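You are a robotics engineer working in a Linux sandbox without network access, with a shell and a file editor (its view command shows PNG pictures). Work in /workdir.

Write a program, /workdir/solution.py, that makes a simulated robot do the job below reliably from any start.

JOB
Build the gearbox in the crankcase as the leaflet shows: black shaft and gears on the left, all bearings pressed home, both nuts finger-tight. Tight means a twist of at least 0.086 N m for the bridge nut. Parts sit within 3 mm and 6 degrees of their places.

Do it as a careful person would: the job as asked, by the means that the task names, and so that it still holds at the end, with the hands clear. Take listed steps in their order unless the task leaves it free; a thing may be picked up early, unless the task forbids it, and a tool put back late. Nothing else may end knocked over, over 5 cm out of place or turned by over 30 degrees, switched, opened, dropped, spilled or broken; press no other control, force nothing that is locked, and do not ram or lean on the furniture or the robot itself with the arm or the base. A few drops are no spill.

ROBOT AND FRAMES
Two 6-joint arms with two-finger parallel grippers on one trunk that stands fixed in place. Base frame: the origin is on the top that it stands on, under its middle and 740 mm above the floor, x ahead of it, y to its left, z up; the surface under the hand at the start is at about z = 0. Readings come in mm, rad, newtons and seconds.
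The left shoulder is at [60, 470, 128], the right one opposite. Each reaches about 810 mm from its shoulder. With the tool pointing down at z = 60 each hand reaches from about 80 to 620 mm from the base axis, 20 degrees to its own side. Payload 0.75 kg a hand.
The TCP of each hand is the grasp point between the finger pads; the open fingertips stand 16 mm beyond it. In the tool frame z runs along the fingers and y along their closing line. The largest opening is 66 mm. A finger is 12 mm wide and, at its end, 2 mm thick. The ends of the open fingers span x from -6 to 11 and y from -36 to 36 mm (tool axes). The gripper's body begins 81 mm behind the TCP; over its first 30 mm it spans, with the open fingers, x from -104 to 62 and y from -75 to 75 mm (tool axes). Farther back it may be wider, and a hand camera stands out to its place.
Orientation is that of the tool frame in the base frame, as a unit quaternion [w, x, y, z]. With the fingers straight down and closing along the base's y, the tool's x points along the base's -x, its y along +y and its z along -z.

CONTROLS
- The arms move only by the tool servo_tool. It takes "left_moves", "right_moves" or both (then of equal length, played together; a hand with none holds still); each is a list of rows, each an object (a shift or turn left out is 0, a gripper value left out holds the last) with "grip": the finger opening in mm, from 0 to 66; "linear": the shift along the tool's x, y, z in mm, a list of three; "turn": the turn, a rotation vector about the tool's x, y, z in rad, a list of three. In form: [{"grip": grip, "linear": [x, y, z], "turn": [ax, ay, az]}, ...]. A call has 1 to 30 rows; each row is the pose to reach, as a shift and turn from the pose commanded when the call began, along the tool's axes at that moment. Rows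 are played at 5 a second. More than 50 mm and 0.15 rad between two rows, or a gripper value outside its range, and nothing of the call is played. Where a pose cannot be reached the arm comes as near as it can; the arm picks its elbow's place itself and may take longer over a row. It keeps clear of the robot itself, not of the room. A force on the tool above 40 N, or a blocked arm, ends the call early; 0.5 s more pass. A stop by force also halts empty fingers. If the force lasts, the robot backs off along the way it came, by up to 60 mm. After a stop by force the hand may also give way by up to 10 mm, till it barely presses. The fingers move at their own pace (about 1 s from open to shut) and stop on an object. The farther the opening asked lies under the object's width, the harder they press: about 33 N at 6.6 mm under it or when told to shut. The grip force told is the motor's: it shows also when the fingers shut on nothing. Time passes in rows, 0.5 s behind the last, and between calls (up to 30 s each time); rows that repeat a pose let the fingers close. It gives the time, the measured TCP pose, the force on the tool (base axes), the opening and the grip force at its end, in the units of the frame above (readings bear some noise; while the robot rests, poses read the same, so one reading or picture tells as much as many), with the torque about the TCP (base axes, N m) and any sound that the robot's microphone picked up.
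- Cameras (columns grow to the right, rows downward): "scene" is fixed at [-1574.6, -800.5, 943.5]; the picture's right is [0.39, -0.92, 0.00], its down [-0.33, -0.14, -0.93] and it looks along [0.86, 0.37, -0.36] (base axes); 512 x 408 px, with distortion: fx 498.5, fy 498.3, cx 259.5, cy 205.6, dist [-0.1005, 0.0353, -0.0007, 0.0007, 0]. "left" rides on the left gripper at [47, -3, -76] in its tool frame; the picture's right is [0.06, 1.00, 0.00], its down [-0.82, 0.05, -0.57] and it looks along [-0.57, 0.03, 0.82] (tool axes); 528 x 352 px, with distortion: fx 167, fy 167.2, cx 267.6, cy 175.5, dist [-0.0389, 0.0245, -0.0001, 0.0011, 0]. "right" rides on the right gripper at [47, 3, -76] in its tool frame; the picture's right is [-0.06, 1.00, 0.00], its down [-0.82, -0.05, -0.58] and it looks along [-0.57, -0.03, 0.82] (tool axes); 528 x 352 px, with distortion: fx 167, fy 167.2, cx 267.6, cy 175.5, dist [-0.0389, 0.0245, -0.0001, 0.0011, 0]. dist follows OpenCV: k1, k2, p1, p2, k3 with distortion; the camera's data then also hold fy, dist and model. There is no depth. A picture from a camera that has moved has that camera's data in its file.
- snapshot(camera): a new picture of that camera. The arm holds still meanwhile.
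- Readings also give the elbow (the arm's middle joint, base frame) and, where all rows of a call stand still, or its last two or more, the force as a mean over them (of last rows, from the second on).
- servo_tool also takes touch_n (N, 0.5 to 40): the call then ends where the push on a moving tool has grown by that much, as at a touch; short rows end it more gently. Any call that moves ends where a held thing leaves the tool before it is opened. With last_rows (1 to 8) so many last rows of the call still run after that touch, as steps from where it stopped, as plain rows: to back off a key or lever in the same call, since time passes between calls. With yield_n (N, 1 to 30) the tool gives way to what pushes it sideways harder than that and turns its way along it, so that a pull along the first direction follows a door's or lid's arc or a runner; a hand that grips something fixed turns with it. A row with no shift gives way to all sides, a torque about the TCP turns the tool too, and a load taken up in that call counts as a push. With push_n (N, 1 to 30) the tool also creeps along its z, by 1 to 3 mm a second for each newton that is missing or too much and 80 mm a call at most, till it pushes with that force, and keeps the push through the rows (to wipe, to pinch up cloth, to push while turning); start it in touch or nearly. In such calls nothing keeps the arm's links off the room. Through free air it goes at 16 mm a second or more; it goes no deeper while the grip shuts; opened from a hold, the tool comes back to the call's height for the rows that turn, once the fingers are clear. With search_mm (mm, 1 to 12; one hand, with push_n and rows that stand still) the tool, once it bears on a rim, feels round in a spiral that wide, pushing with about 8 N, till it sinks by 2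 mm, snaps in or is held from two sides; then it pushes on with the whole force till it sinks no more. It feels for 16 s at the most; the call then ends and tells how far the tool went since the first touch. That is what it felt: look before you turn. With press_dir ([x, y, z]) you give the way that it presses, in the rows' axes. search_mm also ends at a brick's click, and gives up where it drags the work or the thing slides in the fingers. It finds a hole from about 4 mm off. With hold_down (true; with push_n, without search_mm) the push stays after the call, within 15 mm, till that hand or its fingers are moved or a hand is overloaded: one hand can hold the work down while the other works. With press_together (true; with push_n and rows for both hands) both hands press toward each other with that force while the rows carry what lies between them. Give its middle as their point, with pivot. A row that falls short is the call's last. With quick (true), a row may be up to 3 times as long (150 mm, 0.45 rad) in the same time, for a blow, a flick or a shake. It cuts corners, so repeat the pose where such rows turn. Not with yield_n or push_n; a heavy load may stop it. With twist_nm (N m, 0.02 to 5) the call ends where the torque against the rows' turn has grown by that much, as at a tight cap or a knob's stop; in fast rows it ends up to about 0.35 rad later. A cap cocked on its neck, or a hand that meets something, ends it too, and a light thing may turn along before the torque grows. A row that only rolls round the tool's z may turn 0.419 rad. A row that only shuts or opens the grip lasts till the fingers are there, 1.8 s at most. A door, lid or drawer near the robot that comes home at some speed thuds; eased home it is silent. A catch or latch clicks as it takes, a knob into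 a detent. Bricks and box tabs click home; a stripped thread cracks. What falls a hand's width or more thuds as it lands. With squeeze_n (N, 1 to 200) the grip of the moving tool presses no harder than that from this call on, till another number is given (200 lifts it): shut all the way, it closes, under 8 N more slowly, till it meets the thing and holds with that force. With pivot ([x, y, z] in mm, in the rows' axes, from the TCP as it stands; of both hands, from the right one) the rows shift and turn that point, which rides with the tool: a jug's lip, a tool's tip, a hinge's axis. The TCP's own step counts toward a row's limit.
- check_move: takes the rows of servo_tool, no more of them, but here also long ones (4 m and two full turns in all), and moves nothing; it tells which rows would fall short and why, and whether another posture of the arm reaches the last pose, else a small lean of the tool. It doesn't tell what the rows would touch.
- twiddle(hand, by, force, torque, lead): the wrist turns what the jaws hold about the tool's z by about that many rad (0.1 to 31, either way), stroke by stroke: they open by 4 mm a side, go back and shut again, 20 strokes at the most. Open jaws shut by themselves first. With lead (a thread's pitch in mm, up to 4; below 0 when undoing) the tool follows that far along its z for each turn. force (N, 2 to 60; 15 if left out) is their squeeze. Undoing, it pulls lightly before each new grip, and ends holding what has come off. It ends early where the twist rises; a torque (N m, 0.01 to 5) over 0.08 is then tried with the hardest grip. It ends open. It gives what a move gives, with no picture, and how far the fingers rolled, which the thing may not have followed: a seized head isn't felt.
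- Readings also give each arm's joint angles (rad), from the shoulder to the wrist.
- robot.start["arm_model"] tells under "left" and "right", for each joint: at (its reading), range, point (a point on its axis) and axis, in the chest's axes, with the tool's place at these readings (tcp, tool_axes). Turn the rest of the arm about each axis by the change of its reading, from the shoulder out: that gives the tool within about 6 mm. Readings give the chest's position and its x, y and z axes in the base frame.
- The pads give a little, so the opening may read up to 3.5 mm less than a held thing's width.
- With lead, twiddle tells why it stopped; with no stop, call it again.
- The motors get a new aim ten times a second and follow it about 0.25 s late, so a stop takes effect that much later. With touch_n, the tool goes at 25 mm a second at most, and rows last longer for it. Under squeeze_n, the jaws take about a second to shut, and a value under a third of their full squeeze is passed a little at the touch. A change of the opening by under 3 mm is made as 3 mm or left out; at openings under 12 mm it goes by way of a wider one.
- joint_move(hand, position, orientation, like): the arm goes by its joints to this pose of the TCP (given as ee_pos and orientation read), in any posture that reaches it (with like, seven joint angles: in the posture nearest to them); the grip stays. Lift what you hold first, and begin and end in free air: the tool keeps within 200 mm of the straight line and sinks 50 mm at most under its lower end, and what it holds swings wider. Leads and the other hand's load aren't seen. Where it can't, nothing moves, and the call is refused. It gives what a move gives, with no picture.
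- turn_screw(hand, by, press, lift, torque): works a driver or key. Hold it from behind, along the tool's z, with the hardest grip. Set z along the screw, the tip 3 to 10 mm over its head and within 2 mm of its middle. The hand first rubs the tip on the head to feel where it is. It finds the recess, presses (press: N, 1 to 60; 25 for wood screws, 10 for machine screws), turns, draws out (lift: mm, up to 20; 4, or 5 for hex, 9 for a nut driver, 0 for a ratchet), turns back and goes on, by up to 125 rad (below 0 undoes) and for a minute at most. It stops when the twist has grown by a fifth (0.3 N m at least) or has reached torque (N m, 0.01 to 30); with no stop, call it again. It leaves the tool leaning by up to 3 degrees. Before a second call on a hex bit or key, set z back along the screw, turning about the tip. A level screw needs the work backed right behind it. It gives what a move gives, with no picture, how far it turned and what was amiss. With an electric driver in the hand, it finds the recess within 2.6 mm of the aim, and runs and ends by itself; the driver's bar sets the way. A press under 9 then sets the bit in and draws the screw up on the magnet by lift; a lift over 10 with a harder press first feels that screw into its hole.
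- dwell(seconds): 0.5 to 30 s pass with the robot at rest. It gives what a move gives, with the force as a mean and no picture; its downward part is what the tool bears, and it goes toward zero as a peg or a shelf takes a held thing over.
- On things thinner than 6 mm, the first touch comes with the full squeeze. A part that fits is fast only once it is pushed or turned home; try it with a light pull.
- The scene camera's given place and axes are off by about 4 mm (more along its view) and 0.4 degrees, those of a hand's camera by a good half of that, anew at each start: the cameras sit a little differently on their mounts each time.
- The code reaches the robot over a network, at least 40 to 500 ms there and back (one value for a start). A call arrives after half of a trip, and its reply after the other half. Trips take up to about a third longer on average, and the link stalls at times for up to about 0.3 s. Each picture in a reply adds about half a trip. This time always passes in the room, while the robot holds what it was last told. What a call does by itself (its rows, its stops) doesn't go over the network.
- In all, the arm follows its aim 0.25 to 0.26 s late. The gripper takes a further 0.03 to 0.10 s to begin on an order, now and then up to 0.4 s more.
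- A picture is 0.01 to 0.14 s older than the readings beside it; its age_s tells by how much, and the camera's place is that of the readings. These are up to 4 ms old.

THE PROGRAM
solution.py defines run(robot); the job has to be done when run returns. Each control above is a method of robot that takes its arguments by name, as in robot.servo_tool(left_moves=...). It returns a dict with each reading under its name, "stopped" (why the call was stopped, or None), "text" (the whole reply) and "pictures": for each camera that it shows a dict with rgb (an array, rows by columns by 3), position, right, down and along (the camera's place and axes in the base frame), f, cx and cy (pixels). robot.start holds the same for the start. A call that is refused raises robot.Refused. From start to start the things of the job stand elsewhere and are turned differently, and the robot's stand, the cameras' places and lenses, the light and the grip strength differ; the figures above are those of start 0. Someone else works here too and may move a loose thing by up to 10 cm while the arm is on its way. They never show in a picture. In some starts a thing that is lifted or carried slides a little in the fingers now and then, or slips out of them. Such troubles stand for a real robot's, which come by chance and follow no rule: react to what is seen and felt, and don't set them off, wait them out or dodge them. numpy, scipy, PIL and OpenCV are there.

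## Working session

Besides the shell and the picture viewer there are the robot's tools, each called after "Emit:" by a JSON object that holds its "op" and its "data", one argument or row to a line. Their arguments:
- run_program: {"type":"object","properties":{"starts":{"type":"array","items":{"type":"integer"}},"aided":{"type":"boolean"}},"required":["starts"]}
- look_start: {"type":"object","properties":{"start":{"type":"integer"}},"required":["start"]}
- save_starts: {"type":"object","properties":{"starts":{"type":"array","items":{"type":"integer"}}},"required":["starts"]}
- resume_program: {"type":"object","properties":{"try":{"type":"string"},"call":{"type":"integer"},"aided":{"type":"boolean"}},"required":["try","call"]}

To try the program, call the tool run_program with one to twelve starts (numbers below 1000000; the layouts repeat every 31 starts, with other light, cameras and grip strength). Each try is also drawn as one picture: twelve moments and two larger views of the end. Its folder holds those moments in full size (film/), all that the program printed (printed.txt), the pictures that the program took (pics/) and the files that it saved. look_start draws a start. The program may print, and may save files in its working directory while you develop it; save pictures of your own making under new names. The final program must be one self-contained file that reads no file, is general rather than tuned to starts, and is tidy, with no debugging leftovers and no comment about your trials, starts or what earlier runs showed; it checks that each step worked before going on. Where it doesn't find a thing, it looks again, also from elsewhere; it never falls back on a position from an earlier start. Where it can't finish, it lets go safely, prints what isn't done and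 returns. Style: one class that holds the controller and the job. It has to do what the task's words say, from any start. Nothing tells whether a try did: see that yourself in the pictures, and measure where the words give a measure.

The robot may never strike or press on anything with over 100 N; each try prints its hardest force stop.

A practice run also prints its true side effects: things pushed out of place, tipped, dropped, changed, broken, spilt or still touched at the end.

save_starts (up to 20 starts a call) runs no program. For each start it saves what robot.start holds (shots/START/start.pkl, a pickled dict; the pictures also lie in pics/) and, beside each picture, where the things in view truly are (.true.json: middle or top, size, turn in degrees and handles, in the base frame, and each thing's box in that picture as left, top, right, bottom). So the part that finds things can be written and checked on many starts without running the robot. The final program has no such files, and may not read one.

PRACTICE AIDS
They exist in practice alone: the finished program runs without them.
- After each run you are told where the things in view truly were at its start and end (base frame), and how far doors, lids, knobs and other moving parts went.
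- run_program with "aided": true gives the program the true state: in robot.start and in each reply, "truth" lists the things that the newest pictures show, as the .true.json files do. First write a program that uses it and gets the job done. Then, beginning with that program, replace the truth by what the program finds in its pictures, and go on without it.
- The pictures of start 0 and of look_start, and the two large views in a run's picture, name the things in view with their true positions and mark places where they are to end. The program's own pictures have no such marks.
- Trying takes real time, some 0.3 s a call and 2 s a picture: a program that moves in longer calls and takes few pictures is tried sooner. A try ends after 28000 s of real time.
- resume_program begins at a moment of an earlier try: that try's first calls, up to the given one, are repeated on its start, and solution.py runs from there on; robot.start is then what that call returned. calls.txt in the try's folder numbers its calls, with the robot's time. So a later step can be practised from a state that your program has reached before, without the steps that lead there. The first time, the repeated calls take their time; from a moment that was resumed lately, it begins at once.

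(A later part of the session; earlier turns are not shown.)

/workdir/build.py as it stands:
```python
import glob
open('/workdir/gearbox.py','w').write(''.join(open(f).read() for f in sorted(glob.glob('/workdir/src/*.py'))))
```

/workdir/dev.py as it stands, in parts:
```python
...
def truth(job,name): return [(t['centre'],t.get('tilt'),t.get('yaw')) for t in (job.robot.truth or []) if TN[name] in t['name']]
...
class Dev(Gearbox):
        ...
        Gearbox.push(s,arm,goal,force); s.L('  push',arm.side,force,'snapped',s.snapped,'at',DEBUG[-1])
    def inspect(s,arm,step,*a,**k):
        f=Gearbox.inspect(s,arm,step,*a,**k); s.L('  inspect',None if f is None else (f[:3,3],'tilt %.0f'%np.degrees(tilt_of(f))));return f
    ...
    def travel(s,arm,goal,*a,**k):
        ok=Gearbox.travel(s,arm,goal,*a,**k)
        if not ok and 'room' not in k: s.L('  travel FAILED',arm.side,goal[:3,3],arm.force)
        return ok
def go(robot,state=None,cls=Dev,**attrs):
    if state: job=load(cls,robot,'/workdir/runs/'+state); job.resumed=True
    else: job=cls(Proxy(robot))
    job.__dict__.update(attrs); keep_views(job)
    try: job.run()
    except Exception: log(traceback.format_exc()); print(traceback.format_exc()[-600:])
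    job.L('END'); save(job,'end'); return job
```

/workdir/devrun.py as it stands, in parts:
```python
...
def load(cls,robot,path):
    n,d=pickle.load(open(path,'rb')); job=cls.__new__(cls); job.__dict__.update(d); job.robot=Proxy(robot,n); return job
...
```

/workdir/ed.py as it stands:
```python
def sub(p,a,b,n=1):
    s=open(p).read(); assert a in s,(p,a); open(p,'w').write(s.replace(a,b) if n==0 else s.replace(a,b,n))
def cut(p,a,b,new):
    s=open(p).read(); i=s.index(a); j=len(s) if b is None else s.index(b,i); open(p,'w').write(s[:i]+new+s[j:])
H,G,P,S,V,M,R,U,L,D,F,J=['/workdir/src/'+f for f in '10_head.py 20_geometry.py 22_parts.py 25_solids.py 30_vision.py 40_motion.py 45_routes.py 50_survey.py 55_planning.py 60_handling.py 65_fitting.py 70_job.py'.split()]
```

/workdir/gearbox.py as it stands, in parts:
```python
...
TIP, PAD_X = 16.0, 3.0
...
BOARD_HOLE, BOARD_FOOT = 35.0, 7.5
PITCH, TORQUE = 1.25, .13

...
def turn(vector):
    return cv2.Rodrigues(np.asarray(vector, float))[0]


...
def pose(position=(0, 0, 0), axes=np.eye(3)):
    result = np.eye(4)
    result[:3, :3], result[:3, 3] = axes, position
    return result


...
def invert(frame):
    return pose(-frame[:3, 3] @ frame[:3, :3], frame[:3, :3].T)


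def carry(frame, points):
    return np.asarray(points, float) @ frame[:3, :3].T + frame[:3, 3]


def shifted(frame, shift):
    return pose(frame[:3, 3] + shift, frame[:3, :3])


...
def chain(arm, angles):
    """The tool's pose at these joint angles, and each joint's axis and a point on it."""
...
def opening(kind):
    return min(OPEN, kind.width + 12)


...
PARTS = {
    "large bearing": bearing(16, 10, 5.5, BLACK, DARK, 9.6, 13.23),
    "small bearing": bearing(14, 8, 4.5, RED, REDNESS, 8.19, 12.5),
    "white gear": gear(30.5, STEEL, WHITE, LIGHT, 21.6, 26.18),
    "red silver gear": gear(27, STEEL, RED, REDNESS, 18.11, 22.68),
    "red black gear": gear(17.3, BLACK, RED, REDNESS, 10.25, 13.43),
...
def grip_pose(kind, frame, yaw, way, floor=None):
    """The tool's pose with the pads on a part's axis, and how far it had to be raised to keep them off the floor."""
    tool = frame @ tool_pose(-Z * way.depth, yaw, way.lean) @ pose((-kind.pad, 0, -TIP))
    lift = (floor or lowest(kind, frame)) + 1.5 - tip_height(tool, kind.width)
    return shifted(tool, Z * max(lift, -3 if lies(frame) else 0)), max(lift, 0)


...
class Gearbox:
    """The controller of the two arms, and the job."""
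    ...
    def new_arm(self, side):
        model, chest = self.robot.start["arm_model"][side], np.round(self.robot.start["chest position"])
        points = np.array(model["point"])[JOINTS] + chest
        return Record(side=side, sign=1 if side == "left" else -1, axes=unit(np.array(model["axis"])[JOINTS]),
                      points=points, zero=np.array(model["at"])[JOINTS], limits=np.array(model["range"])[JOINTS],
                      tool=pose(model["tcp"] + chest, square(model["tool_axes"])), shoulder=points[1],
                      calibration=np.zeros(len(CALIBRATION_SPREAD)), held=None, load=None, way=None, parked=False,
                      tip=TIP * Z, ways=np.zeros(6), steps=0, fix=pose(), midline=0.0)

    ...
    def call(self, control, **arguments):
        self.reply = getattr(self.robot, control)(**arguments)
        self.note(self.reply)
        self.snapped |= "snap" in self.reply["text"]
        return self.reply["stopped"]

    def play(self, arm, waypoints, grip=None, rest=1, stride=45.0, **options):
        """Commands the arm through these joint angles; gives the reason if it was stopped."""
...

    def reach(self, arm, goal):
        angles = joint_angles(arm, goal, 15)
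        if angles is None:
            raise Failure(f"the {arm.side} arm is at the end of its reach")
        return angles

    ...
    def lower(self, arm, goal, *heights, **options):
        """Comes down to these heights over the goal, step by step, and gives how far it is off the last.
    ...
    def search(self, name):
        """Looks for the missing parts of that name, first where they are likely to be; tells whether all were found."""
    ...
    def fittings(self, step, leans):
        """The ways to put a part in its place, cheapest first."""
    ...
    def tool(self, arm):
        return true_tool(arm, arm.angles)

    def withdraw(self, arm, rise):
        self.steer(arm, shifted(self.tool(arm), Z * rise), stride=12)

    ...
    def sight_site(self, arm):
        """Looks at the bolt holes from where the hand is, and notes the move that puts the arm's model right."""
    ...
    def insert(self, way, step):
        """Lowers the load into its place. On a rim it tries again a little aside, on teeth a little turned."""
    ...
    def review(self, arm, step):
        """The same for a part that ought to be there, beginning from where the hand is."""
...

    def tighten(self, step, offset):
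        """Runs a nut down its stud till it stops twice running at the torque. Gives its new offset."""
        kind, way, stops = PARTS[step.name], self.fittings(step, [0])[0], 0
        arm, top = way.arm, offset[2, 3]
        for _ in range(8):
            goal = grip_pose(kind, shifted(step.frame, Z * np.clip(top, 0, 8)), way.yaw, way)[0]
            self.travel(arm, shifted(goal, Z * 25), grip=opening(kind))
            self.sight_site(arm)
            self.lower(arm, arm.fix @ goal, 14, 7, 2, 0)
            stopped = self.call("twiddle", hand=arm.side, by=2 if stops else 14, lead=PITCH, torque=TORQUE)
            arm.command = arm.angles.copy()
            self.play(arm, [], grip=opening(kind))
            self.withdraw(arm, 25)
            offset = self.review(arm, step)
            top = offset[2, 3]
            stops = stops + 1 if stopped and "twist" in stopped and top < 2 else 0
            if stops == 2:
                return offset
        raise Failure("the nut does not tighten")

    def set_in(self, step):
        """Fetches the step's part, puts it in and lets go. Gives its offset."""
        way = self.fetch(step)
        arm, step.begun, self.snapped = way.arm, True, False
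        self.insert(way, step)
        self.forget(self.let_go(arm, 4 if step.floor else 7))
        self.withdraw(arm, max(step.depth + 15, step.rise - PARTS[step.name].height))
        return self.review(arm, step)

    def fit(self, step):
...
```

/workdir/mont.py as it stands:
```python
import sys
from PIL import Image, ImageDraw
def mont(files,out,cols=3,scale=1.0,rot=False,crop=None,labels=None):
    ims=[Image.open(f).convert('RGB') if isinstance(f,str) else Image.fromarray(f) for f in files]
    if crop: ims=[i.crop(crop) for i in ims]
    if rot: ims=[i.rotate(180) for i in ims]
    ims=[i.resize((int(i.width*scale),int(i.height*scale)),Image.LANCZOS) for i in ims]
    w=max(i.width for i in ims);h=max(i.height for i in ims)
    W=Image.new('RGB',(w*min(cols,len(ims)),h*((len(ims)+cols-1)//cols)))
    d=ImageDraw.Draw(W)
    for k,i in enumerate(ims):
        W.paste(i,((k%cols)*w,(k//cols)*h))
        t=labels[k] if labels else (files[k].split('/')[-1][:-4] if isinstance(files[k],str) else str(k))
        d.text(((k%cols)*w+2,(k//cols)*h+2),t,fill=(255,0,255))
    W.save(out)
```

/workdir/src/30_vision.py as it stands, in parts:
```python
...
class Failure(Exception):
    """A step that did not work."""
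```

View /workdir/runs/045_start2/film.png

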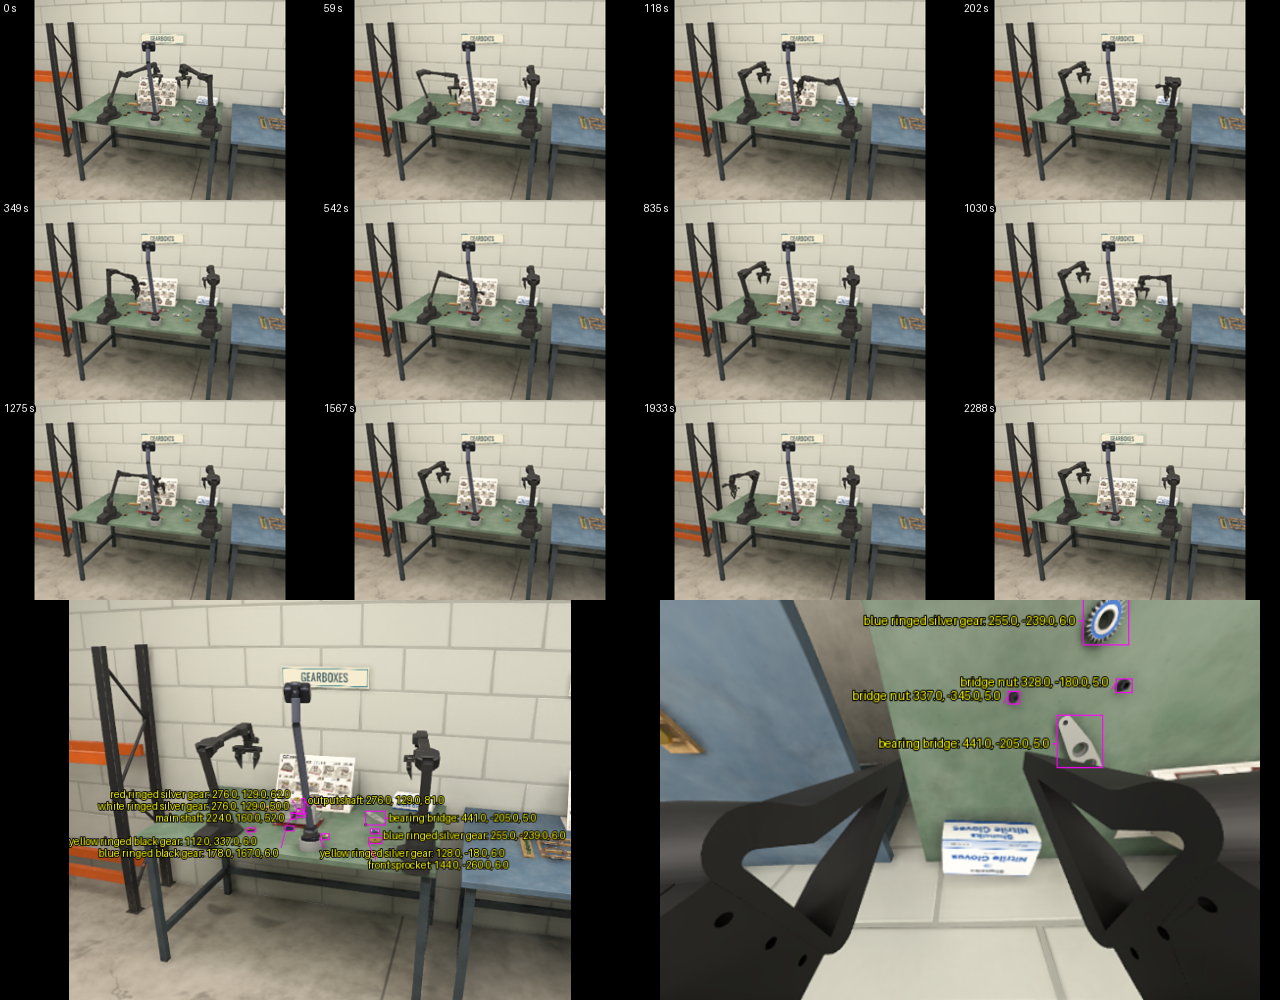

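```bash
cd /workdir; python3 vw.py 045_start2 184 230 s; for s in 3 10 14 5 0 7; do echo == $s; grep -E "FAILURE|EXPLORED|STOPPED|FAILED|NOT SEEN|Trace|REFUSED" runs/045_start$s/log.txt | cut -c1-170 | awk '!/twiddle/' | head -24; done
```

```text
[186, 196, 203, 210, 220, 222, 223, 225, 226, 228, 229]
== 3
86 t=211 EXPLORED cpu 55 case [279.9 148.5   0. ] missing ['yellow silver gear']
332 t=556 FAILURE the yellow silver gear is not where it was [([135.0, 62.0, 6.0], 0, -33.0)]
481 t=759 FAILURE the spacer is not where it was [([182.0, 427.0, 4.0], 0, 9.0)]
736 t=1541 FAILURE the nut does not tighten [([276.0, 68.0, 115.0], 0, -34.0)]
875 t=2054 FAILURE the nut does not tighten []
960 t=2322 FAILURE the nut does not tighten []
1044 t=2660 FAILURE the nut does not tighten [([276.0, 68.0, 115.0], 0, -33.0)]
1128 t=2961 FAILURE the nut does not tighten [([276.0, 68.0, 115.0], 0, -33.0)]
== 10
82 t=219 EXPLORED cpu 54 case [275.8  53.6   0. ] missing []
124 t=313 FAILURE the large bearing is not where it was [([345.0, 270.0, 5.0], 0, -73.0), ([276.0, 29.0, 35.0], 0, 39.0)]
439 t=808 FAILURE the spacer is not where it was [([276.0, 29.0, 95.0], 0, 105.0), ([208.0, 503.0, 4.0], 0, 165.0)]
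611 t=1145 FAILURE the right arm is at the end of its reach []
623 t=1191 FAILURE the right arm is at the end of its reach []
== 14
86 t=237 EXPLORED cpu 53 case [ 278.2 -150.     0. ] missing []
== 5
84 t=214 EXPLORED cpu 53 case [277.    1.2   0. ] missing ['blue silver gear']
179 t=383 FAILURE the large bearing has stuck on its way in [([276.0, 21.0, 39.0], 8, 80.0), ([276.0, -21.0, 35.0], 0, -96.0)]
764 t=1668 FAILURE the nut does not tighten [([315.0, -253.0, 5.0], 0, 15.0), ([276.0, -82.0, 115.0], 0, -27.0)]
904 t=2317 FAILURE the nut does not tighten [([276.0, 82.0, 115.0], 0, 25.0), ([276.0, -82.0, 115.0], 0, -30.0)]
== 0
86 t=214 EXPLORED cpu 64 case [276.9  52.4   0. ] missing ['main shaft']
439 STOPPED servo_tool stopped in row 4 (left hand): the held thing left the tool; the commanded pose is now the measured one
439 t=916 FAILURE the yellow silver gear slipped out of the fingers [([105.0, -81.0, 6.0], 0, 35.0)]
562 t=1097 FAILURE the spacer is not where it was [([114.0, 170.0, 4.0], 0, 153.0), ([445.0, 445.0, 4.0], 0, 50.0)]
825 t=1826 FAILURE the nut does not tighten [([276.0, -32.0, 115.0], 0, -89.0)]
908 t=2110 FAILURE the nut does not tighten [([276.0, -32.0, 115.0], 0, -93.0)]
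991 t=2423 FAILURE the nut does not tighten [([276.0, -32.0, 115.0], 0, -94.0)]
== 7
84 t=206 EXPLORED cpu 64 case [282.6 147.    0. ] missing ['spacer']
394 t=826 FAILURE the large bearing has stuck on its way in [([276.0, 171.0, 39.0], 13, 25.0), ([276.0, 129.0, 35.0], 0, 128.0)]
940 t=1724 FAILURE the spacer was not found [([435.0, 252.0, 4.0], 0, 10.0), ([276.0, 130.0, 95.0], 0, 1.0)]
1053 t=1965 FAILURE the spacer was not found [([435.0, 252.0, 4.0], 0, 10.0), ([276.0, 130.0, 95.0], 0, 1.0)]
1166 t=2210 FAILURE the spacer was not found [([435.0, 252.0, 4.0], 0, 10.0), ([276.0, 130.0, 95.0], 0, 1.0)]
1279 t=2454 FAILURE the spacer was not found [([435.0, 252.0, 4.0], 0, 10.0), ([276.0, 130.0, 95.0], 0, 1.0)]
1392 t=2697 FAILURE the spacer was not found [([435.0, 252.0, 4.0], 0, 10.0), ([276.0, 130.0, 95.0], 0, 1.0)]
1505 t=2942 FAILURE the spacer was not found [([435.0, 252.0, 4.0], 0, 10.0), ([276.0, 130.0, 95.0], 0, 1.0)]
1618 t=3188 FAILURE the spacer was not found [([435.0, 252.0, 4.0], 0, 10.0), ([276.0, 130.0, 95.0], 0, 1.0)]
1731 t=3432 FAILURE the spacer was not found [([435.0, 252.0, 4.0], 0, 10.0), ([276.0, 130.0, 95.0], 0, 1.0)]
```

View /workdir/v/a.png

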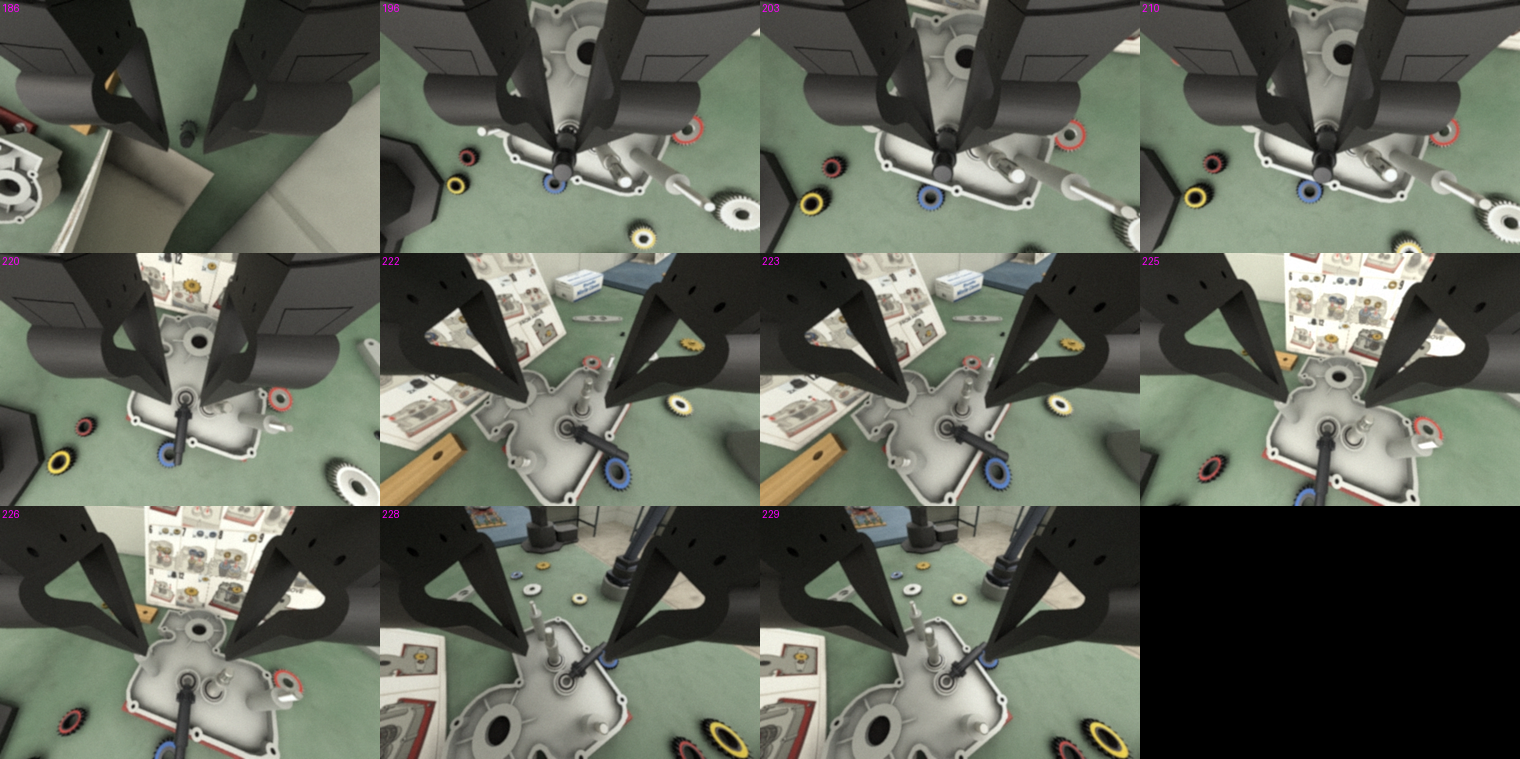

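```bash
cd /workdir; sed -n '/BEGIN fit nut/,$p' runs/045_start3/log.txt | cut -c1-200 | head -48; grep -A12 "twiddle" runs/045_start3/texts.txt | grep -vE "^(left|right|chest|--|truth)" | cut -c1-260 | head -40
```

```text
620 t=951 BEGIN fit nut -82
620 t=951 take right nut [ 296.5 -176.2    5. ] tilt 0 yaw 0 grip yaw 1.05 lean 0.10
628 t=966   width 10.9
628 t=966 put_down right nut [150.   0.   5.] tilt 0 yaw 101
630 t=969   held [ 0.  0. -0.] [ 0.  -0.3 -0. ] mid [-129.2 -148.5   38.3] [([146.0, 1.0, 38.0], 0, 11.0)]
632 t=972   sink to 0.0 of -0.5 [-0.4  1.5  8.1] [-0.2 -0. ]
634 t=975 take left nut [149.9  -0.1   5. ] tilt 0 yaw 101 grip yaw -2.36 lean 0.00
642 t=992   width 11.1
644 t=995   held [ 0. -0. -0.] [-0.  -0.4  0. ] mid [  0.9 -83.  148.8] [([276.0, 67.0, 149.0], 1, -30.0)]
650 t=1001   sink to 6.9 of 8.5 [-1.8  3.8  2.6] [1.  0.6]
653 t=1004   inspect (array([-0.2, -0.7,  6.6]), 'tilt 0')
663 t=1077   inspect (array([0.3, 0.3, 5.2]), 'tilt 1')
674 t=1176   inspect (array([-0.1,  0.1,  2.7]), 'tilt 0')
684 t=1248   inspect (array([0.1, 0. , 1.9]), 'tilt 0')
692 STOPPED twiddle the grip shut on nothing
695 t=1333   inspect (array([0. , 0. , 0.4]), 'tilt 0')
705 t=1411   inspect (array([ 0.1, -0.1,  0.5]), 'tilt 0')
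713 STOPPED twiddle the twist at the wrist rose to the torque asked for
716 t=1448   inspect (array([ 0. , -0.1, -0.6]), 'tilt 0')
726 t=1475   inspect (array([ 0.1,  0. , -0. ]), 'tilt 0')
733 STOPPED twiddle the twist at the wrist rose to the torque asked for
736 t=1541   inspect (array([-0. , -0.1, -0.5]), 'tilt 0')
736 t=1541 FAILURE the nut does not tighten [([276.0, 68.0, 115.0], 0, -34.0)]
736 t=1541 BEGIN fit nut -82
738 t=1545   look_at [279.6  66.2 120. ] left
739 t=1545   inspect (array([ 0.1, -0.2,  0. ]), 'tilt 0')
746 STOPPED twiddle the twist at the wrist rose to the torque asked for
749 t=1583   inspect (array([ 0. , -0.1, -0.5]), 'tilt 0')
756 STOPPED twiddle the twist at the wrist rose to the torque asked for
759 t=1606   inspect (array([ 0.1, -0.2, -0.2]), 'tilt 0')
759 t=1606 OK fit nut -82 cpu 1 [([276.0, 68.0, 115.0], 0, -34.0)]
759 STATE ('fit', 'nut', 82) t=1606
759 t=1606 BEGIN fit nut 82
759 t=1606 take right nut [ 416.7 -262.4    5. ] tilt 0 yaw 0 grip yaw 0.52 lean 0.10
767 t=1621   width 10.9
767 t=1621 put_down right nut [150.   0.   5.] tilt 0 yaw 101
769 t=1624   held [ 0.3 -0.   0.1] [ 0.  -0.9 -0. ] mid [-127.8 -150.7   37.5] [([276.0, 68.0, 115.0], 0, -34.0)]
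771 t=1627   sink to 0.5 of -0.5 [0.1 0.4 6.8] [1.9 0.3]
773 t=1630 take left nut [151.9   0.3   5. ] tilt 0 yaw 101 grip yaw -2.62 lean 0.00
782 t=1648   width 12.8
784 t=1651   held [ 0.1 -0.   0. ] [-0.  -0.5  0. ] mid [  0.4  81.8 149.6] [([276.0, 68.0, 115.0], 0, -34.0)]
790 t=1658   sink to 9.1 of 8.5 [1.3 0.2 2.6] [0.6 0.1]
793 t=1661   inspect (array([-0.2, -0.5,  7.6]), 'tilt 1')
803 t=1740   inspect (array([-0.6, -0.2,  4.7]), 'tilt 1')
813 t=1815   inspect (array([-0.5, -0. ,  2.9]), 'tilt 1')
824 t=1894   inspect (array([-0.1,  0. , -0.2]), 'tilt 0')
832 STOPPED twiddle the twist at the wrist rose to the torque asked for
835 t=1943   inspect (array([-0. , -0.2,  0.8]), 'tilt 0')
### 660 twiddle {'hand': 'left', 'by': 14, 'lead': 1.25, 'torque': 0.13} 
 t: 1074.5
### 671 twiddle {'hand': 'left', 'by': 14, 'lead': 1.25, 'torque': 0.13} 
 t: 1172.5
### 681 twiddle {'hand': 'left', 'by': 14, 'lead': 1.25, 'torque': 0.13} 
 t: 1245.0
### 692 twiddle {'hand': 'left', 'by': 14, 'lead': 1.25, 'torque': 0.13} 
 t: 1329.9
### 702 twiddle {'hand': 'left', 'by': 14, 'lead': 1.25, 'torque': 0.13} 
 t: 1408.0
### 713 twiddle {'hand': 'left', 'by': 14, 'lead': 1.25, 'torque': 0.13} 
 t: 1444.7
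### 723 twiddle {'hand': 'left', 'by': 2, 'lead': 1.25, 'torque': 0.13} 
 t: 1472.0
### 733 twiddle {'hand': 'left', 'by': 14, 'lead': 1.25, 'torque': 0.13} 
 t: 1538.0
### 746 twiddle {'hand': 'left', 'by': 14, 'lead': 1.25, 'torque': 0.13} 
 t: 1579.9
### 756 twiddle {'hand': 'left', 'by': 2, 'lead': 1.25, 'torque': 0.13} 
 t: 1603.0
### 800 twiddle {'hand': 'left', 'by': 14, 'lead': 1.25, 'torque': 0.13} 
 t: 1736.5
### 810 twiddle {'hand': 'left', 'by': 14, 'lead': 1.25, 'torque': 0.13} 
 t: 1812.5
### 821 twiddle {'hand': 'left', 'by': 14, 'lead': 1.25, 'torque': 0.13} 
 t: 1891.0
### 832 twiddle {'hand': 'left', 'by': 14, 'lead': 1.25, 'torque': 0.13} 
 t: 1940.5
### 842 twiddle {'hand': 'left', 'by': 2, 'lead': 1.25, 'torque': 0.13} 
 t: 1959.2
### 852 twiddle {'hand': 'left', 'by': 14, 'lead': 1.25, 'torque': 0.13} 
 t: 1995.2
### 862 twiddle {'hand': 'left', 'by': 2, 'lead': 1.25, 'torque': 0.13} 
 t: 2016.1
### 872 twiddle {'hand': 'left', 'by': 14, 'lead': 1.25, 'torque': 0.13} 
 t: 2051.4
### 886 twiddle {'hand': 'left', 'by': 14, 'lead': 1.25, 'torque': 0.13} 
 t: 2103.1
### 896 twiddle {'hand': 'left', 'by': 14, 'lead': 1.25, 'torque': 0.13} 
 t: 2140.2
```

```bash
cd /workdir; head -34 runs/045_start4/log.txt | cut -c1-200; echo; head -30 runs/045_start7/log.txt | cut -c1-200; sed -n '/^5[89][0-9] /,/^640 /p' runs/045_start10/log.txt | cut -c1-200 | head -30
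```

```text
82 t=202 EXPLORED cpu 82 case [275.3 152.2   0. ] missing ['output shaft']
     white gear [138.2 -13.3   6. ] tilt 0 yaw -0
     red black gear [148.3 351.7   6. ] tilt 0 yaw 0
     large bearing [289.6 361.9   5. ] tilt 0 yaw -0
     red silver gear [425.  -36.6   6. ] tilt 0 yaw 0
     yellow silver gear [338.2  -3.2   6. ] tilt 0 yaw -0
     blue black gear [ 83.2 266.3   6. ] tilt 0 yaw 0
     blue silver gear [224.5 -64.6   6.3] tilt 1 yaw -0
     large bearing [314.7 296.5   5. ] tilt 0 yaw -0
     small bearing [286.9 432.7   4. ] tilt 0 yaw 0
     small bearing [261.8 524.6   4. ] tilt 0 yaw 0
     yellow black gear [194.2 581.2   6. ] tilt 0 yaw 0
     board [425.9 312.3   8. ] tilt 0 yaw 95
     bridge [ 504.3 -233.5    5. ] tilt 0 yaw 119
     sprocket [144.2  92.3   6. ] tilt 0 yaw 8
     main shaft [342.5 294.4   6.9] tilt 91 yaw -171
     spacer [513.8 516.8   4. ] tilt 0 yaw -0
     spacer [332.3 644.4   4. ] tilt 0 yaw -0
     nut [ 278.8 -153.3    5. ] tilt 0 yaw 0
     nut [ 332.2 -247.8    5. ] tilt 0 yaw 0
158 STATE ('clear_fallen', 'output shaft', -21) t=502
158 t=502 BEGIN clear_fallen output shaft -21
158 t=502 FAILURE the output shaft cannot be reached [([434.0, 242.0, 56.0], 0, -84.0)]
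158 t=502 BEGIN clear_fallen output shaft -21
158 t=502 FAILURE the output shaft cannot be reached [([434.0, 242.0, 56.0], 0, -84.0)]
158 t=502 BEGIN clear_fallen output shaft -21
158 t=502 FAILURE the output shaft cannot be reached [([434.0, 242.0, 56.0], 0, -84.0)]
158 t=502 BEGIN clear_fallen output shaft -21
158 t=502 FAILURE the output shaft cannot be reached [([434.0, 242.0, 56.0], 0, -84.0)]
158 t=502 BEGIN clear_fallen output shaft -21
158 t=502 FAILURE the output shaft cannot be reached [([434.0, 242.0, 56.0], 0, -84.0)]
158 t=502 BEGIN clear_fallen output shaft -21
158 t=502 FAILURE the output shaft cannot be reached [([434.0, 242.0, 56.0], 0, -84.0)]
158 t=502 BEGIN clear_fallen output shaft -21

84 t=206 EXPLORED cpu 64 case [282.6 147.    0. ] missing ['spacer']
     red silver gear [444.3  10.    6. ] tilt 0 yaw 0
     red black gear [242.8 353.5   6. ] tilt 0 yaw 0
     large bearing [315.9 326.4   5. ] tilt 0 yaw -0
     yellow silver gear [216.9 -16.2   5.8] tilt 1 yaw 0
     blue black gear [128.5 294.3   6. ] tilt 0 yaw -0
     large bearing [273.6 416.4   5. ] tilt 0 yaw -0
     white gear [ 259.8 -116.4    6. ] tilt 0 yaw 0
     small bearing [329.6 452.1   4. ] tilt 0 yaw 0
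     small bearing [450.8 635.8   4. ] tilt 0 yaw -0
     yellow black gear [260.7 542.9   6. ] tilt 0 yaw 0
     blue silver gear [ 171.5 -176.4    6. ] tilt 0 yaw -0
     board [423.9 349.5   8. ] tilt 0 yaw 71
     bridge [ 222.4 -358.     5. ] tilt 0 yaw 4
     sprocket [ 547.8 -183.5    6. ] tilt 0 yaw 9
     main shaft [436.4 382.1  49. ] tilt 0 yaw 0
     output shaft [412.9 316.9  56. ] tilt 0 yaw -0
     spacer [486.9 497.4   4. ] tilt 0 yaw 0
     nut [ 376.2 -179.9    5. ] tilt 0 yaw 0
     nut [ 313.7 -251.     5. ] tilt 0 yaw 0
84 STATE ('clear_fallen', 'output shaft', -21) t=206
84 t=206 BEGIN clear_fallen output shaft -21
84 t=206 OK clear_fallen output shaft -21 cpu 0 
84 STATE ('clear_fallen', 'main shaft', 21) t=206
84 t=206 BEGIN clear_fallen main shaft 21
84 t=206 OK clear_fallen main shaft 21 cpu 0 
88 t=247   look_at [320. 170.   0.] left
90 t=251   look_at [320. 170.   0.] left
92 t=254   look_at [150. 170.   0.] left
94 t=258   look_at [150. 170.   0.] left
581 t=1044   push left 35 snapped True at 15
583 t=1046   inspect (array([-0.4, -0.1, -0. ]), 'tilt 2')
583 t=1046 OK fit small bearing 21 cpu 1 [([276.0, 71.0, 108.0], 0, -102.0)]
583 STATE ('fit', 'nut', -82) t=1046
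583 t=1046 BEGIN fit nut -82
583 t=1046 take right nut [ 342.8 -203.4    5. ] tilt 0 yaw -0 grip yaw 1.05 lean 0.00
591 t=1062   width 12.6
593 t=1066   held [ 0.2 -0.   0.1] [ 0.  -0.5 -0. ] mid [ -0.  -82.9 144.7] []
600 t=1075   sink to 9.2 of 8.5 [1.1 1.5 2.5] [-0.   0.1]
603 t=1078   inspect (array([ 0.3, -0.2,  8.8]), 'tilt 0')
610 STOPPED twiddle the arm has no room for the strokes
611 t=1145 FAILURE the right arm is at the end of its reach []
611 t=1145 BEGIN fit nut -82
614 t=1152   look_at [277.2 -28.6 120. ] right
615 t=1152   inspect (array([ 0.3, -0.1,  7.2]), 'tilt 1')
622 STOPPED twiddle the arm has no room for the strokes
623 t=1191 FAILURE the right arm is at the end of its reach []
623 t=1191 BEGIN fit nut -82
626 t=1198   look_at [277.2 -28.6 120. ] right
627 t=1198   inspect (array([ 0.3, -0.2,  6.8]), 'tilt 0')
634 STOPPED twiddle the arm has no room for the strokes
637 t=1261   inspect (array([ 0.1, -0.5,  5. ]), 'tilt 1')
647 t=1345   inspect (array([ 0.4, -0.6,  2.8]), 'tilt 0')
657 t=1423   inspect (array([-0. , -0.1,  0.2]), 'tilt 0')
665 STOPPED twiddle the grip shut on nothing
668 t=1488   inspect (array([ 0. , -0.2, -0.4]), 'tilt 0')
676 STOPPED twiddle the twist at the wrist rose to the torque asked for
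679 t=1519   inspect (array([ 0.2, -0. ,  1.5]), 'tilt 0')
686 STOPPED twiddle the twist at the wrist rose to the torque asked for
689 t=1545   inspect (array([ 0.1, -0. ,  1.5]), 'tilt 0')
```

```bash
cd /workdir; python3 - <<'E'
import re
def blocks(run):
    t=open(f'runs/{run}/texts.txt').read().split('### ')[1:]
    return [b for b in t if ' twiddle ' in b.split('\n')[0]]
b=blocks('045_start3'); print(b[6][:1800])
for run in ('045_start3','045_start10','045_start14'):
  print(run)
  for x in blocks(run)[:19]:
    L=x.split('\n'); rest=[l for l in L[1:] if l.strip() and not re.match(r' ?(left_|right_|chest|t:|truth)',l)]
    side='left' if "'left'" in L[0] else 'right'
    g=lambda k:[l.split(': ')[1] for l in L if l.startswith(side+'_'+k)][0]
    print(L[0].split()[0],re.search(r"'by': (\d+)",L[0])[1],g('ee_pos'),g('gripper'),'j7',g('joint').split(',')[-1],'|',' '.join(rest)[:170])
E
```

```text
723 twiddle {'hand': 'left', 'by': 2, 'lead': 1.25, 'torque': 0.13} 
 t: 1472.0
left_ee_pos: [278.3, 70.7, 128.6]
left_orientation: [-0.027, 0.997, 0.072, 0.02]
left_wrist_force: [-1.6, 1.7, -1.4]
left_mean force: [-0.77, 1.36, -0.59]
left_torque: [-0.2, -0.02, -0.01]
left_gripper_width: 20.2
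left_grasp_force: 0.1
left_joint angles: [1.096, 0.382, 0.0, 1.379, -0.058, 1.415, -1.894]
left_elbow: [135.8, 322.2, 383.9]
right_ee_pos: [321.9, -431.1, 261.3]
right_orientation: [-0.01, -0.028, 0.999, 0.023]
right_wrist_force: [0.3, 0.1, 0.9]
right_mean force: [0.01, 0.17, 0.0]
right_torque: [0.03, -0.01, 0.03]
right_gripper_width: 25.1
right_grasp_force: 0.0
right_joint angles: [0.11, -0.297, 0.0, 1.773, 0.049, 1.682, 0.059]
right_elbow: [28.9, -473.0, 432.0]
chest position: [-0.2, 0.2, 128.1]
chest axes: [[1.0, 0.0, 0.0], [0.0, 1.0, 0.0], [0.0, 0.0, 1.0]]
fingers rolled: 2.007
strokes: 3

045_start3
660 14 [280.9, 70.4, 138.8] 39.4 j7  -2.662] | fingers rolled: 10.123 strokes: 8
671 14 [279.6, 70.7, 136.6] 65.5 j7  -1.297] | fingers rolled: 7.313 strokes: 4
681 14 [281.3, 69.4, 134.1] 62.1 j7  -2.674] | fingers rolled: 7.33 strokes: 6
692 14 [281.4, 70.5, 136.4] 7.2 j7  -1.759] | fingers rolled: 8.308 strokes: 9 stopped: the grip shut on nothing
702 14 [284.2, 65.7, 133.6] 65.5 j7  -2.676] | fingers rolled: 8.046 strokes: 6
713 14 [281.1, 70.2, 131.3] 40.0 j7  -0.979] | fingers rolled: 1.937 strokes: 3 stopped: the twist at the wrist rose to the torque asked for
723 2 [278.3, 70.7, 128.6] 20.2 j7  -1.894] | fingers rolled: 2.007 strokes: 3
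733 14 [277.8, 66.9, 127.2] 65.5 j7  -1.028] | fingers rolled: 1.815 strokes: 5 stopped: the twist at the wrist rose to the torque asked for
746 14 [279.3, 67.6, 128.1] 40.0 j7  -0.986] | fingers rolled: 2.112 strokes: 4 stopped: the twist at the wrist rose to the torque asked for
756 2 [280.4, 70.6, 126.9] 19.8 j7  -0.106] | fingers rolled: 0.209 strokes: 2 stopped: the twist at the wrist rose to the torque asked for
800 14 [281.1, 236.5, 132.9] 62.7 j7  -1.307] | fingers rolled: 13.998 strokes: 6
810 14 [281.2, 236.5, 130.4] 21.4 j7  -2.644] | fingers rolled: 11.24 strokes: 9
821 14 [281.5, 236.4, 126.1] 62.2 j7  -2.735] | fingers rolled: 11.345 strokes: 4
832 14 [281.3, 233.5, 127.2] 39.1 j7  -0.572] | fingers rolled: 4.73 strokes: 4 stopped: the twist at the wrist rose to the torque asked for
842 2 [283.5, 237.8, 129.0] 21.9 j7  -1.901] | fingers rolled: 2.007 strokes: 2
852 14 [290.4, 240.0, 129.2] 41.2 j7  -1.962] | fingers rolled: 1.868 strokes: 3 stopped: the twist at the wrist rose to the torque asked for
862 2 [283.6, 237.6, 128.3] 22.1 j7  -1.897] | fingers rolled: 2.007 strokes: 2
872 14 [287.5, 234.0, 127.5] 42.1 j7  -2.519] | fingers rolled: 1.937 strokes: 3 stopped: the twist at the wrist rose to the torque asked for
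886 14 [291.0, 244.2, 125.6] 0.0 j7  -1.389] | fingers rolled: 1.868 strokes: 2 stopped: the grip shut on nothing
045_start10
610 14 [283.1, -40.3, 129.7] 16.0 j7  3.061] | head pan, tilt: [0.068, 1.084] fingers rolled: 5.55 strokes: 6 stopped: the arm has no room for the strokes
622 14 [282.9, -40.7, 135.7] 11.4 j7  3.063] | head pan, tilt: [0.068, 1.084] fingers rolled: 3.351 strokes: 5 stopped: the arm has no room for the strokes
634 14 [282.7, -41.1, 134.3] 11.4 j7  2.538] | head pan, tilt: [0.068, 1.084] fingers rolled: 5.027 strokes: 6 stopped: the arm has no room for the strokes
644 14 [283.0, -40.6, 136.4] 21.4 j7  2.313] | head pan, tilt: [0.068, 1.084] fingers rolled: 10.908 strokes: 9
654 14 [282.3, -42.4, 128.3] 59.7 j7  2.868] | head pan, tilt: [0.068, 1.084] fingers rolled: 9.966 strokes: 4
665 14 [282.6, -40.2, 130.5] 11.2 j7  2.681] | head pan, tilt: [0.068, 1.084] fingers rolled: 5.986 strokes: 4 stopped: the grip shut on nothing
676 14 [281.8, -42.3, 134.0] 21.4 j7  0.579] | head pan, tilt: [0.068, 1.084] fingers rolled: 0.681 strokes: 2 stopped: the twist at the wrist rose to the torque asked for
686 2 [282.4, -41.5, 132.9] 21.4 j7  0.567] | head pan, tilt: [0.068, 1.084] fingers rolled: 0.942 strokes: 2 stopped: the twist at the wrist rose to the torque asked for
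728 14 [274.4, 123.2, 138.9] 66.0 j7  -2.594] | head pan, tilt: [0.068, 1.084] fingers rolled: 12.043 strokes: 5
739 14 [274.9, 123.0, 135.4] 62.2 j7  -1.497] | head pan, tilt: [0.068, 1.084] fingers rolled: 13.998 strokes: 6
749 14 [274.5, 122.9, 131.0] 65.8 j7  -2.665] | head pan, tilt: [0.068, 1.084] fingers rolled: 12.043 strokes: 5
760 14 [278.1, 122.7, 130.6] 66.0 j7  0.939] | head pan, tilt: [0.068, 1.084] fingers rolled: 3.77 strokes: 4 stopped: the twist at the wrist rose to the torque asked for
770 2 [275.2, 120.7, 132.1] 60.0 j7  -0.318] | head pan, tilt: [0.068, 1.084] fingers rolled: 0.838 strokes: 3 stopped: the twist at the wrist rose to the torque asked for
045_start14
648 14 [274.5, -234.2, 131.4] 65.9 j7  -1.473] | fingers rolled: 8.988 strokes: 5
658 14 [275.2, -236.7, 133.0] 65.9 j7  2.656] | fingers rolled: 12.043 strokes: 5
669 14 [275.2, -238.2, 131.2] 65.8 j7  2.581] | fingers rolled: 12.043 strokes: 5
680 14 [277.2, -234.2, 134.4] 66.0 j7  0.202] | fingers rolled: 4.328 strokes: 5 stopped: the twist at the wrist rose to the torque asked for
690 2 [263.8, -232.2, 127.4] 0.0 j7  1.004] | fingers rolled: 0.681 strokes: 1 stopped: the grip shut on nothing
700 14 [279.4, -233.6, 129.4] 66.0 j7  0.374] | fingers rolled: 1.868 strokes: 3 stopped: the twist at the wrist rose to the torque asked for
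710 2 [271.1, -232.8, 129.7] 19.4 j7  1.276] | fingers rolled: 1.134 strokes: 3 stopped: the twist at the wrist rose to the torque asked for
778 14 [277.9, -72.3, 136.1] 39.4 j7  2.592] | fingers rolled: 8.901 strokes: 7
789 14 [277.8, -71.9, 138.0] 63.1 j7  2.571] | fingers rolled: 8.849 strokes: 7
800 14 [276.3, -71.8, 127.1] 66.0 j7  2.791] | fingers rolled: 13.614 strokes: 5
811 14 [278.3, -72.1, 137.4] 9.4 j7  -1.292] | fingers rolled: 8.186 strokes: 7 stopped: the grip shut on nothing
821 14 [266.8, -73.0, 131.1] 0.0 j7  0.86] | fingers rolled: 0.855 strokes: 2 stopped: the grip shut on nothing
831 14 [281.1, -73.1, 130.9] 39.2 j7  1.138] | fingers rolled: 2.164 strokes: 4 stopped: the twist at the wrist rose to the torque asked for
841 2 [275.7, -74.5, 131.5] 20.2 j7  0.431] | fingers rolled: 0.436 strokes: 2 stopped: the twist at the wrist rose to the torque asked for
```

```bash
cd /workdir
grep -n "STATE" runs/045_start14/log.txt | tail -6; python3 - <<'E'
import pickle,numpy as np
from gearbox import *
n,d=pickle.load(open('runs/045_start14/state_0086.pkl','rb'))
for a in d['arms']:
    t,ax,pt=chain(a,a.angles); print(ax[5]@t[:3,2], carry(invert(t),pt[5]), a.limits[5])
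E
grep -B1 -A30 "^### .*twist_nm" runs/041_start14/texts.txt | grep -E "###|torque|stopped|width|right_joint" | cut -c1-170 | head -40
```

```text
178:526 STATE ('fit', 'small bearing', -21) t=1022
194:575 STATE ('fit', 'small bearing', 21) t=1112
210:622 STATE ('fit', 'nut', -82) t=1200
229:713 STATE ('fit', 'nut', 82) t=1740
258:844 STATE ('fit', 'sprocket', -21) t=2287
270:883 STATE end t=2354
-0.9999996790861836 [-4.53033645e-02  5.87781037e-02 -9.50063392e+01] [-3.05433  3.05433]
0.9999996804301974 [ 5.46432078e-02 -2.28731747e-02 -9.50057182e+01] [-3.05433  3.05433]
```

```bash
cd /workdir; cp -r src src_v3; python3 - <<'E'
from ed import *
sub(M,"    def reach(self, arm, goal):",'''    def roll(self, arm, angle, pace=.4, **options):
        """Turns the hand about its own axis; gives the reason if it was stopped."""
        rows = [{"turn": [0, 0, part]} for part in np.linspace(0, angle, 2 + int(abs(angle) / pace))[1:].tolist()]
        stopped = self.call("servo_tool", **{arm.side + "_moves": rows + rows[-1:]}, **options)
        arm.command = arm.angles.copy() if stopped else arm.command + np.eye(6)[5] * angle * arm.sense
        return stopped

    def reach(self, arm, goal):''')
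sub(M,"tip=TIP * Z, ways","sense=np.sign(np.dot(model[\"axis\"][6], model[\"tool_axes\"][2])), tip=TIP * Z, ways")
sub(H,"PITCH, TORQUE = 1.25, .13","PITCH, TORQUE, STROKE = 1.25, .13, 5.0")
cut(F,"    def tighten(self, step, offset):","    def set_in(self, step):",'''    def tighten(self, step, offset):
        """Runs a nut down its stud, stroke by stroke, till it withstands the torque twice running. Gives its new offset."""
        kind, way, stops = PARTS[step.name], self.fittings(step, [0])[0], 0
        arm, top, goal = way.arm, np.clip(offset[2, 3], 0, 8), grip_pose(kind, step.frame, way.yaw, way)[0]
        goal = goal @ pose(axes=turn(-Z * (STROKE / 2 + arm.sense * self.reach(arm, goal)[5])))
        if not self.travel(arm, shifted(goal, Z * (top + 25)), grip=opening(kind)):
            raise Failure("the way to the nut is blocked")
        self.sight_site(arm)
        self.lower(arm, arm.fix @ goal, top + 14, top + 7, top + 2)
        for _ in range(14):
            start, seated = arm.command[5], top < .1
            self.lower(arm, arm.fix @ goal, top)
            self.play(arm, [], grip=0, rest=3, squeeze_n=200 if seated else 20)
            if arm.width < kind.width - 4:
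                break
            stopped = self.roll(arm, 2.5, .1, twist_nm=TORQUE) if seated else self.roll(arm, STROKE, twist_nm=TORQUE / 2)
            stops = stops + 1 if stopped and "twist" in stopped and seated else 0
            top = 0 if stopped else max(0, top - STROKE * PITCH / 2 / np.pi)
            self.play(arm, [], grip=opening(kind), rest=2)
            if stops == 2:
                break
            self.roll(arm, (start - arm.command[5]) * arm.sense)
        self.play(arm, [], grip=opening(kind), rest=2)
        self.withdraw(arm, 25)
        if stops < 2:
            raise Failure("the nut does not tighten")
        return self.review(arm, step)

''')
sub('/workdir/dev.py',"    def inspect(s,","""    def roll(s,arm,angle,*a,**k):
        a0=arm.angles[5]; r=Gearbox.roll(s,arm,angle,*a,**k); s.L('  roll %.2f got %.2f'%(angle,(arm.angles[5]-a0)*arm.sense),k,'w %.1f'%arm.width,'F',arm.force,'tq',s.reply[arm.side+'_torque'],s.tool(arm)[:3,3]-s.case[:3,3],truth(s,'nut')); return r
    def inspect(s,""")
sub('/workdir/dev.py',"job.resumed=True","job.resumed=True; [setattr(a,'sense',np.sign(a.axes[5]@a.tool[:3,2])) for a in job.arms]")
E
python3 build.py; cat > solution.py <<'E'
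import sys; sys.path.insert(0,'/workdir')
from dev import *
def run(robot): go(robot,'045_start14/state_0622.pkl')
E
python3 -c "
import pickle
s=pickle.load(open('shots/0/start.pkl','rb')); m=s['arm_model']['left']; print(m['axis'][6],m['tool_axes'])"
```

```text
[0.0153, 0.0016, 0.9999] [[-0.9999, 0.0017, 0.0145], [0.0017, 1.0, -0.0016], [-0.0145, -0.0016, -0.9999]]
```

Emit:
{"op": "resume_program", "data": {
  "try": "045_start14",
  "call": 622,
  "aided": true
}}

```text
start 14: the program ran to its end; ended at 2476 s after 660 calls; force stops 0; side effects: none; picture: runs/046_start14/film.png
truly, at the start (base frame, mm): main shaft middle [458.0, 136.0, 42.0], turned -152.0 degrees; output shaft middle [406.0, 35.0, 56.0], turned -90.0 degrees; white ringed silver gear middle [91.0, -311.0, 6.0], turned -103.0 degrees; red ringed black gear middle [244.0, 16.0, 6.0], turned -74.0 degrees; red ringed silver gear middle [297.0, -295.0, 6.0], turned 49.0 degrees; yellow ringed black gear middle [156.0, 198.0, 6.0], turned 27.0 degrees; yellow ringed silver gear middle [89.0, -182.0, 6.0], turned -163.0 degrees; blue ringed black gear middle [163.0, -2.0, 6.0], turned -61.0 degrees; blue ringed silver gear middle [190.0, -354.0, 6.0], turned 34.0 degrees; brass spacer middle [445.0, -29.0, 4.0], turned -43.0 degrees; bearing bridge middle [157.0, -640.0, 5.0], turned 161.0 degrees; front sprocket middle [407.0, -417.0, 6.0], turned -122.0 degrees; large bearing middle [333.0, -19.0, 5.0], turned -83.0 degrees; large bearing middle [283.0, 83.0, 5.0], turned 22.0 degrees; small bearing middle [313.0, 141.0, 4.0], turned -81.0 degrees; bridge nut middle [385.0, -333.0, 5.0], turned 109.0 degrees
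truly, at the end (base frame, mm): main shaft middle [276.0, -129.0, 73.0], turned 164.0 degrees; output shaft middle [276.0, -170.0, 80.0], turned -179.0 degrees; white ringed silver gear middle [276.0, -171.0, 49.0], turned -100.0 degrees; red ringed black gear middle [276.0, -129.0, 61.0], turned -64.0 degrees; red ringed silver gear middle [276.0, -171.0, 61.0], turned 20.0 degrees; yellow ringed black gear middle [276.0, -129.0, 73.0], turned -4.0 degrees; yellow ringed silver gear middle [276.0, -170.0, 73.0], turned 167.0 degrees; blue ringed black gear middle [276.0, -129.0, 85.0], turned -106.0 degrees; blue ringed silver gear middle [276.0, -170.0, 85.0], turned 82.0 degrees; brass spacer middle [276.0, -170.0, 95.0], turned -57.0 degrees; bearing bridge middle [276.0, -150.0, 105.0], turned -90.0 degrees; front sprocket middle [407.0, -417.0, 6.0], turned -122.0 degrees; large bearing middle [276.0, -129.0, 35.0], turned -23.0 degrees; large bearing middle [276.0, -171.0, 35.0], turned -98.0 degrees; small bearing middle [276.0, -171.0, 108.0], turned -142.0 degrees; bridge nut middle [385.0, -333.0, 5.0], turned 109.0 degrees
Trying again: the nut does not tighten.
Trying again: the nut does not tighten.
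Trying again: the nut does not tighten.
Trying again: the nut does not tighten.
Trying again: the nut does not tighten.
Trying again: the nut does not tighten.
Trying again: the nut does not tighten.
Trying again: the nut does not tighten.
Not fitted: nut, nut, sprocket.
```

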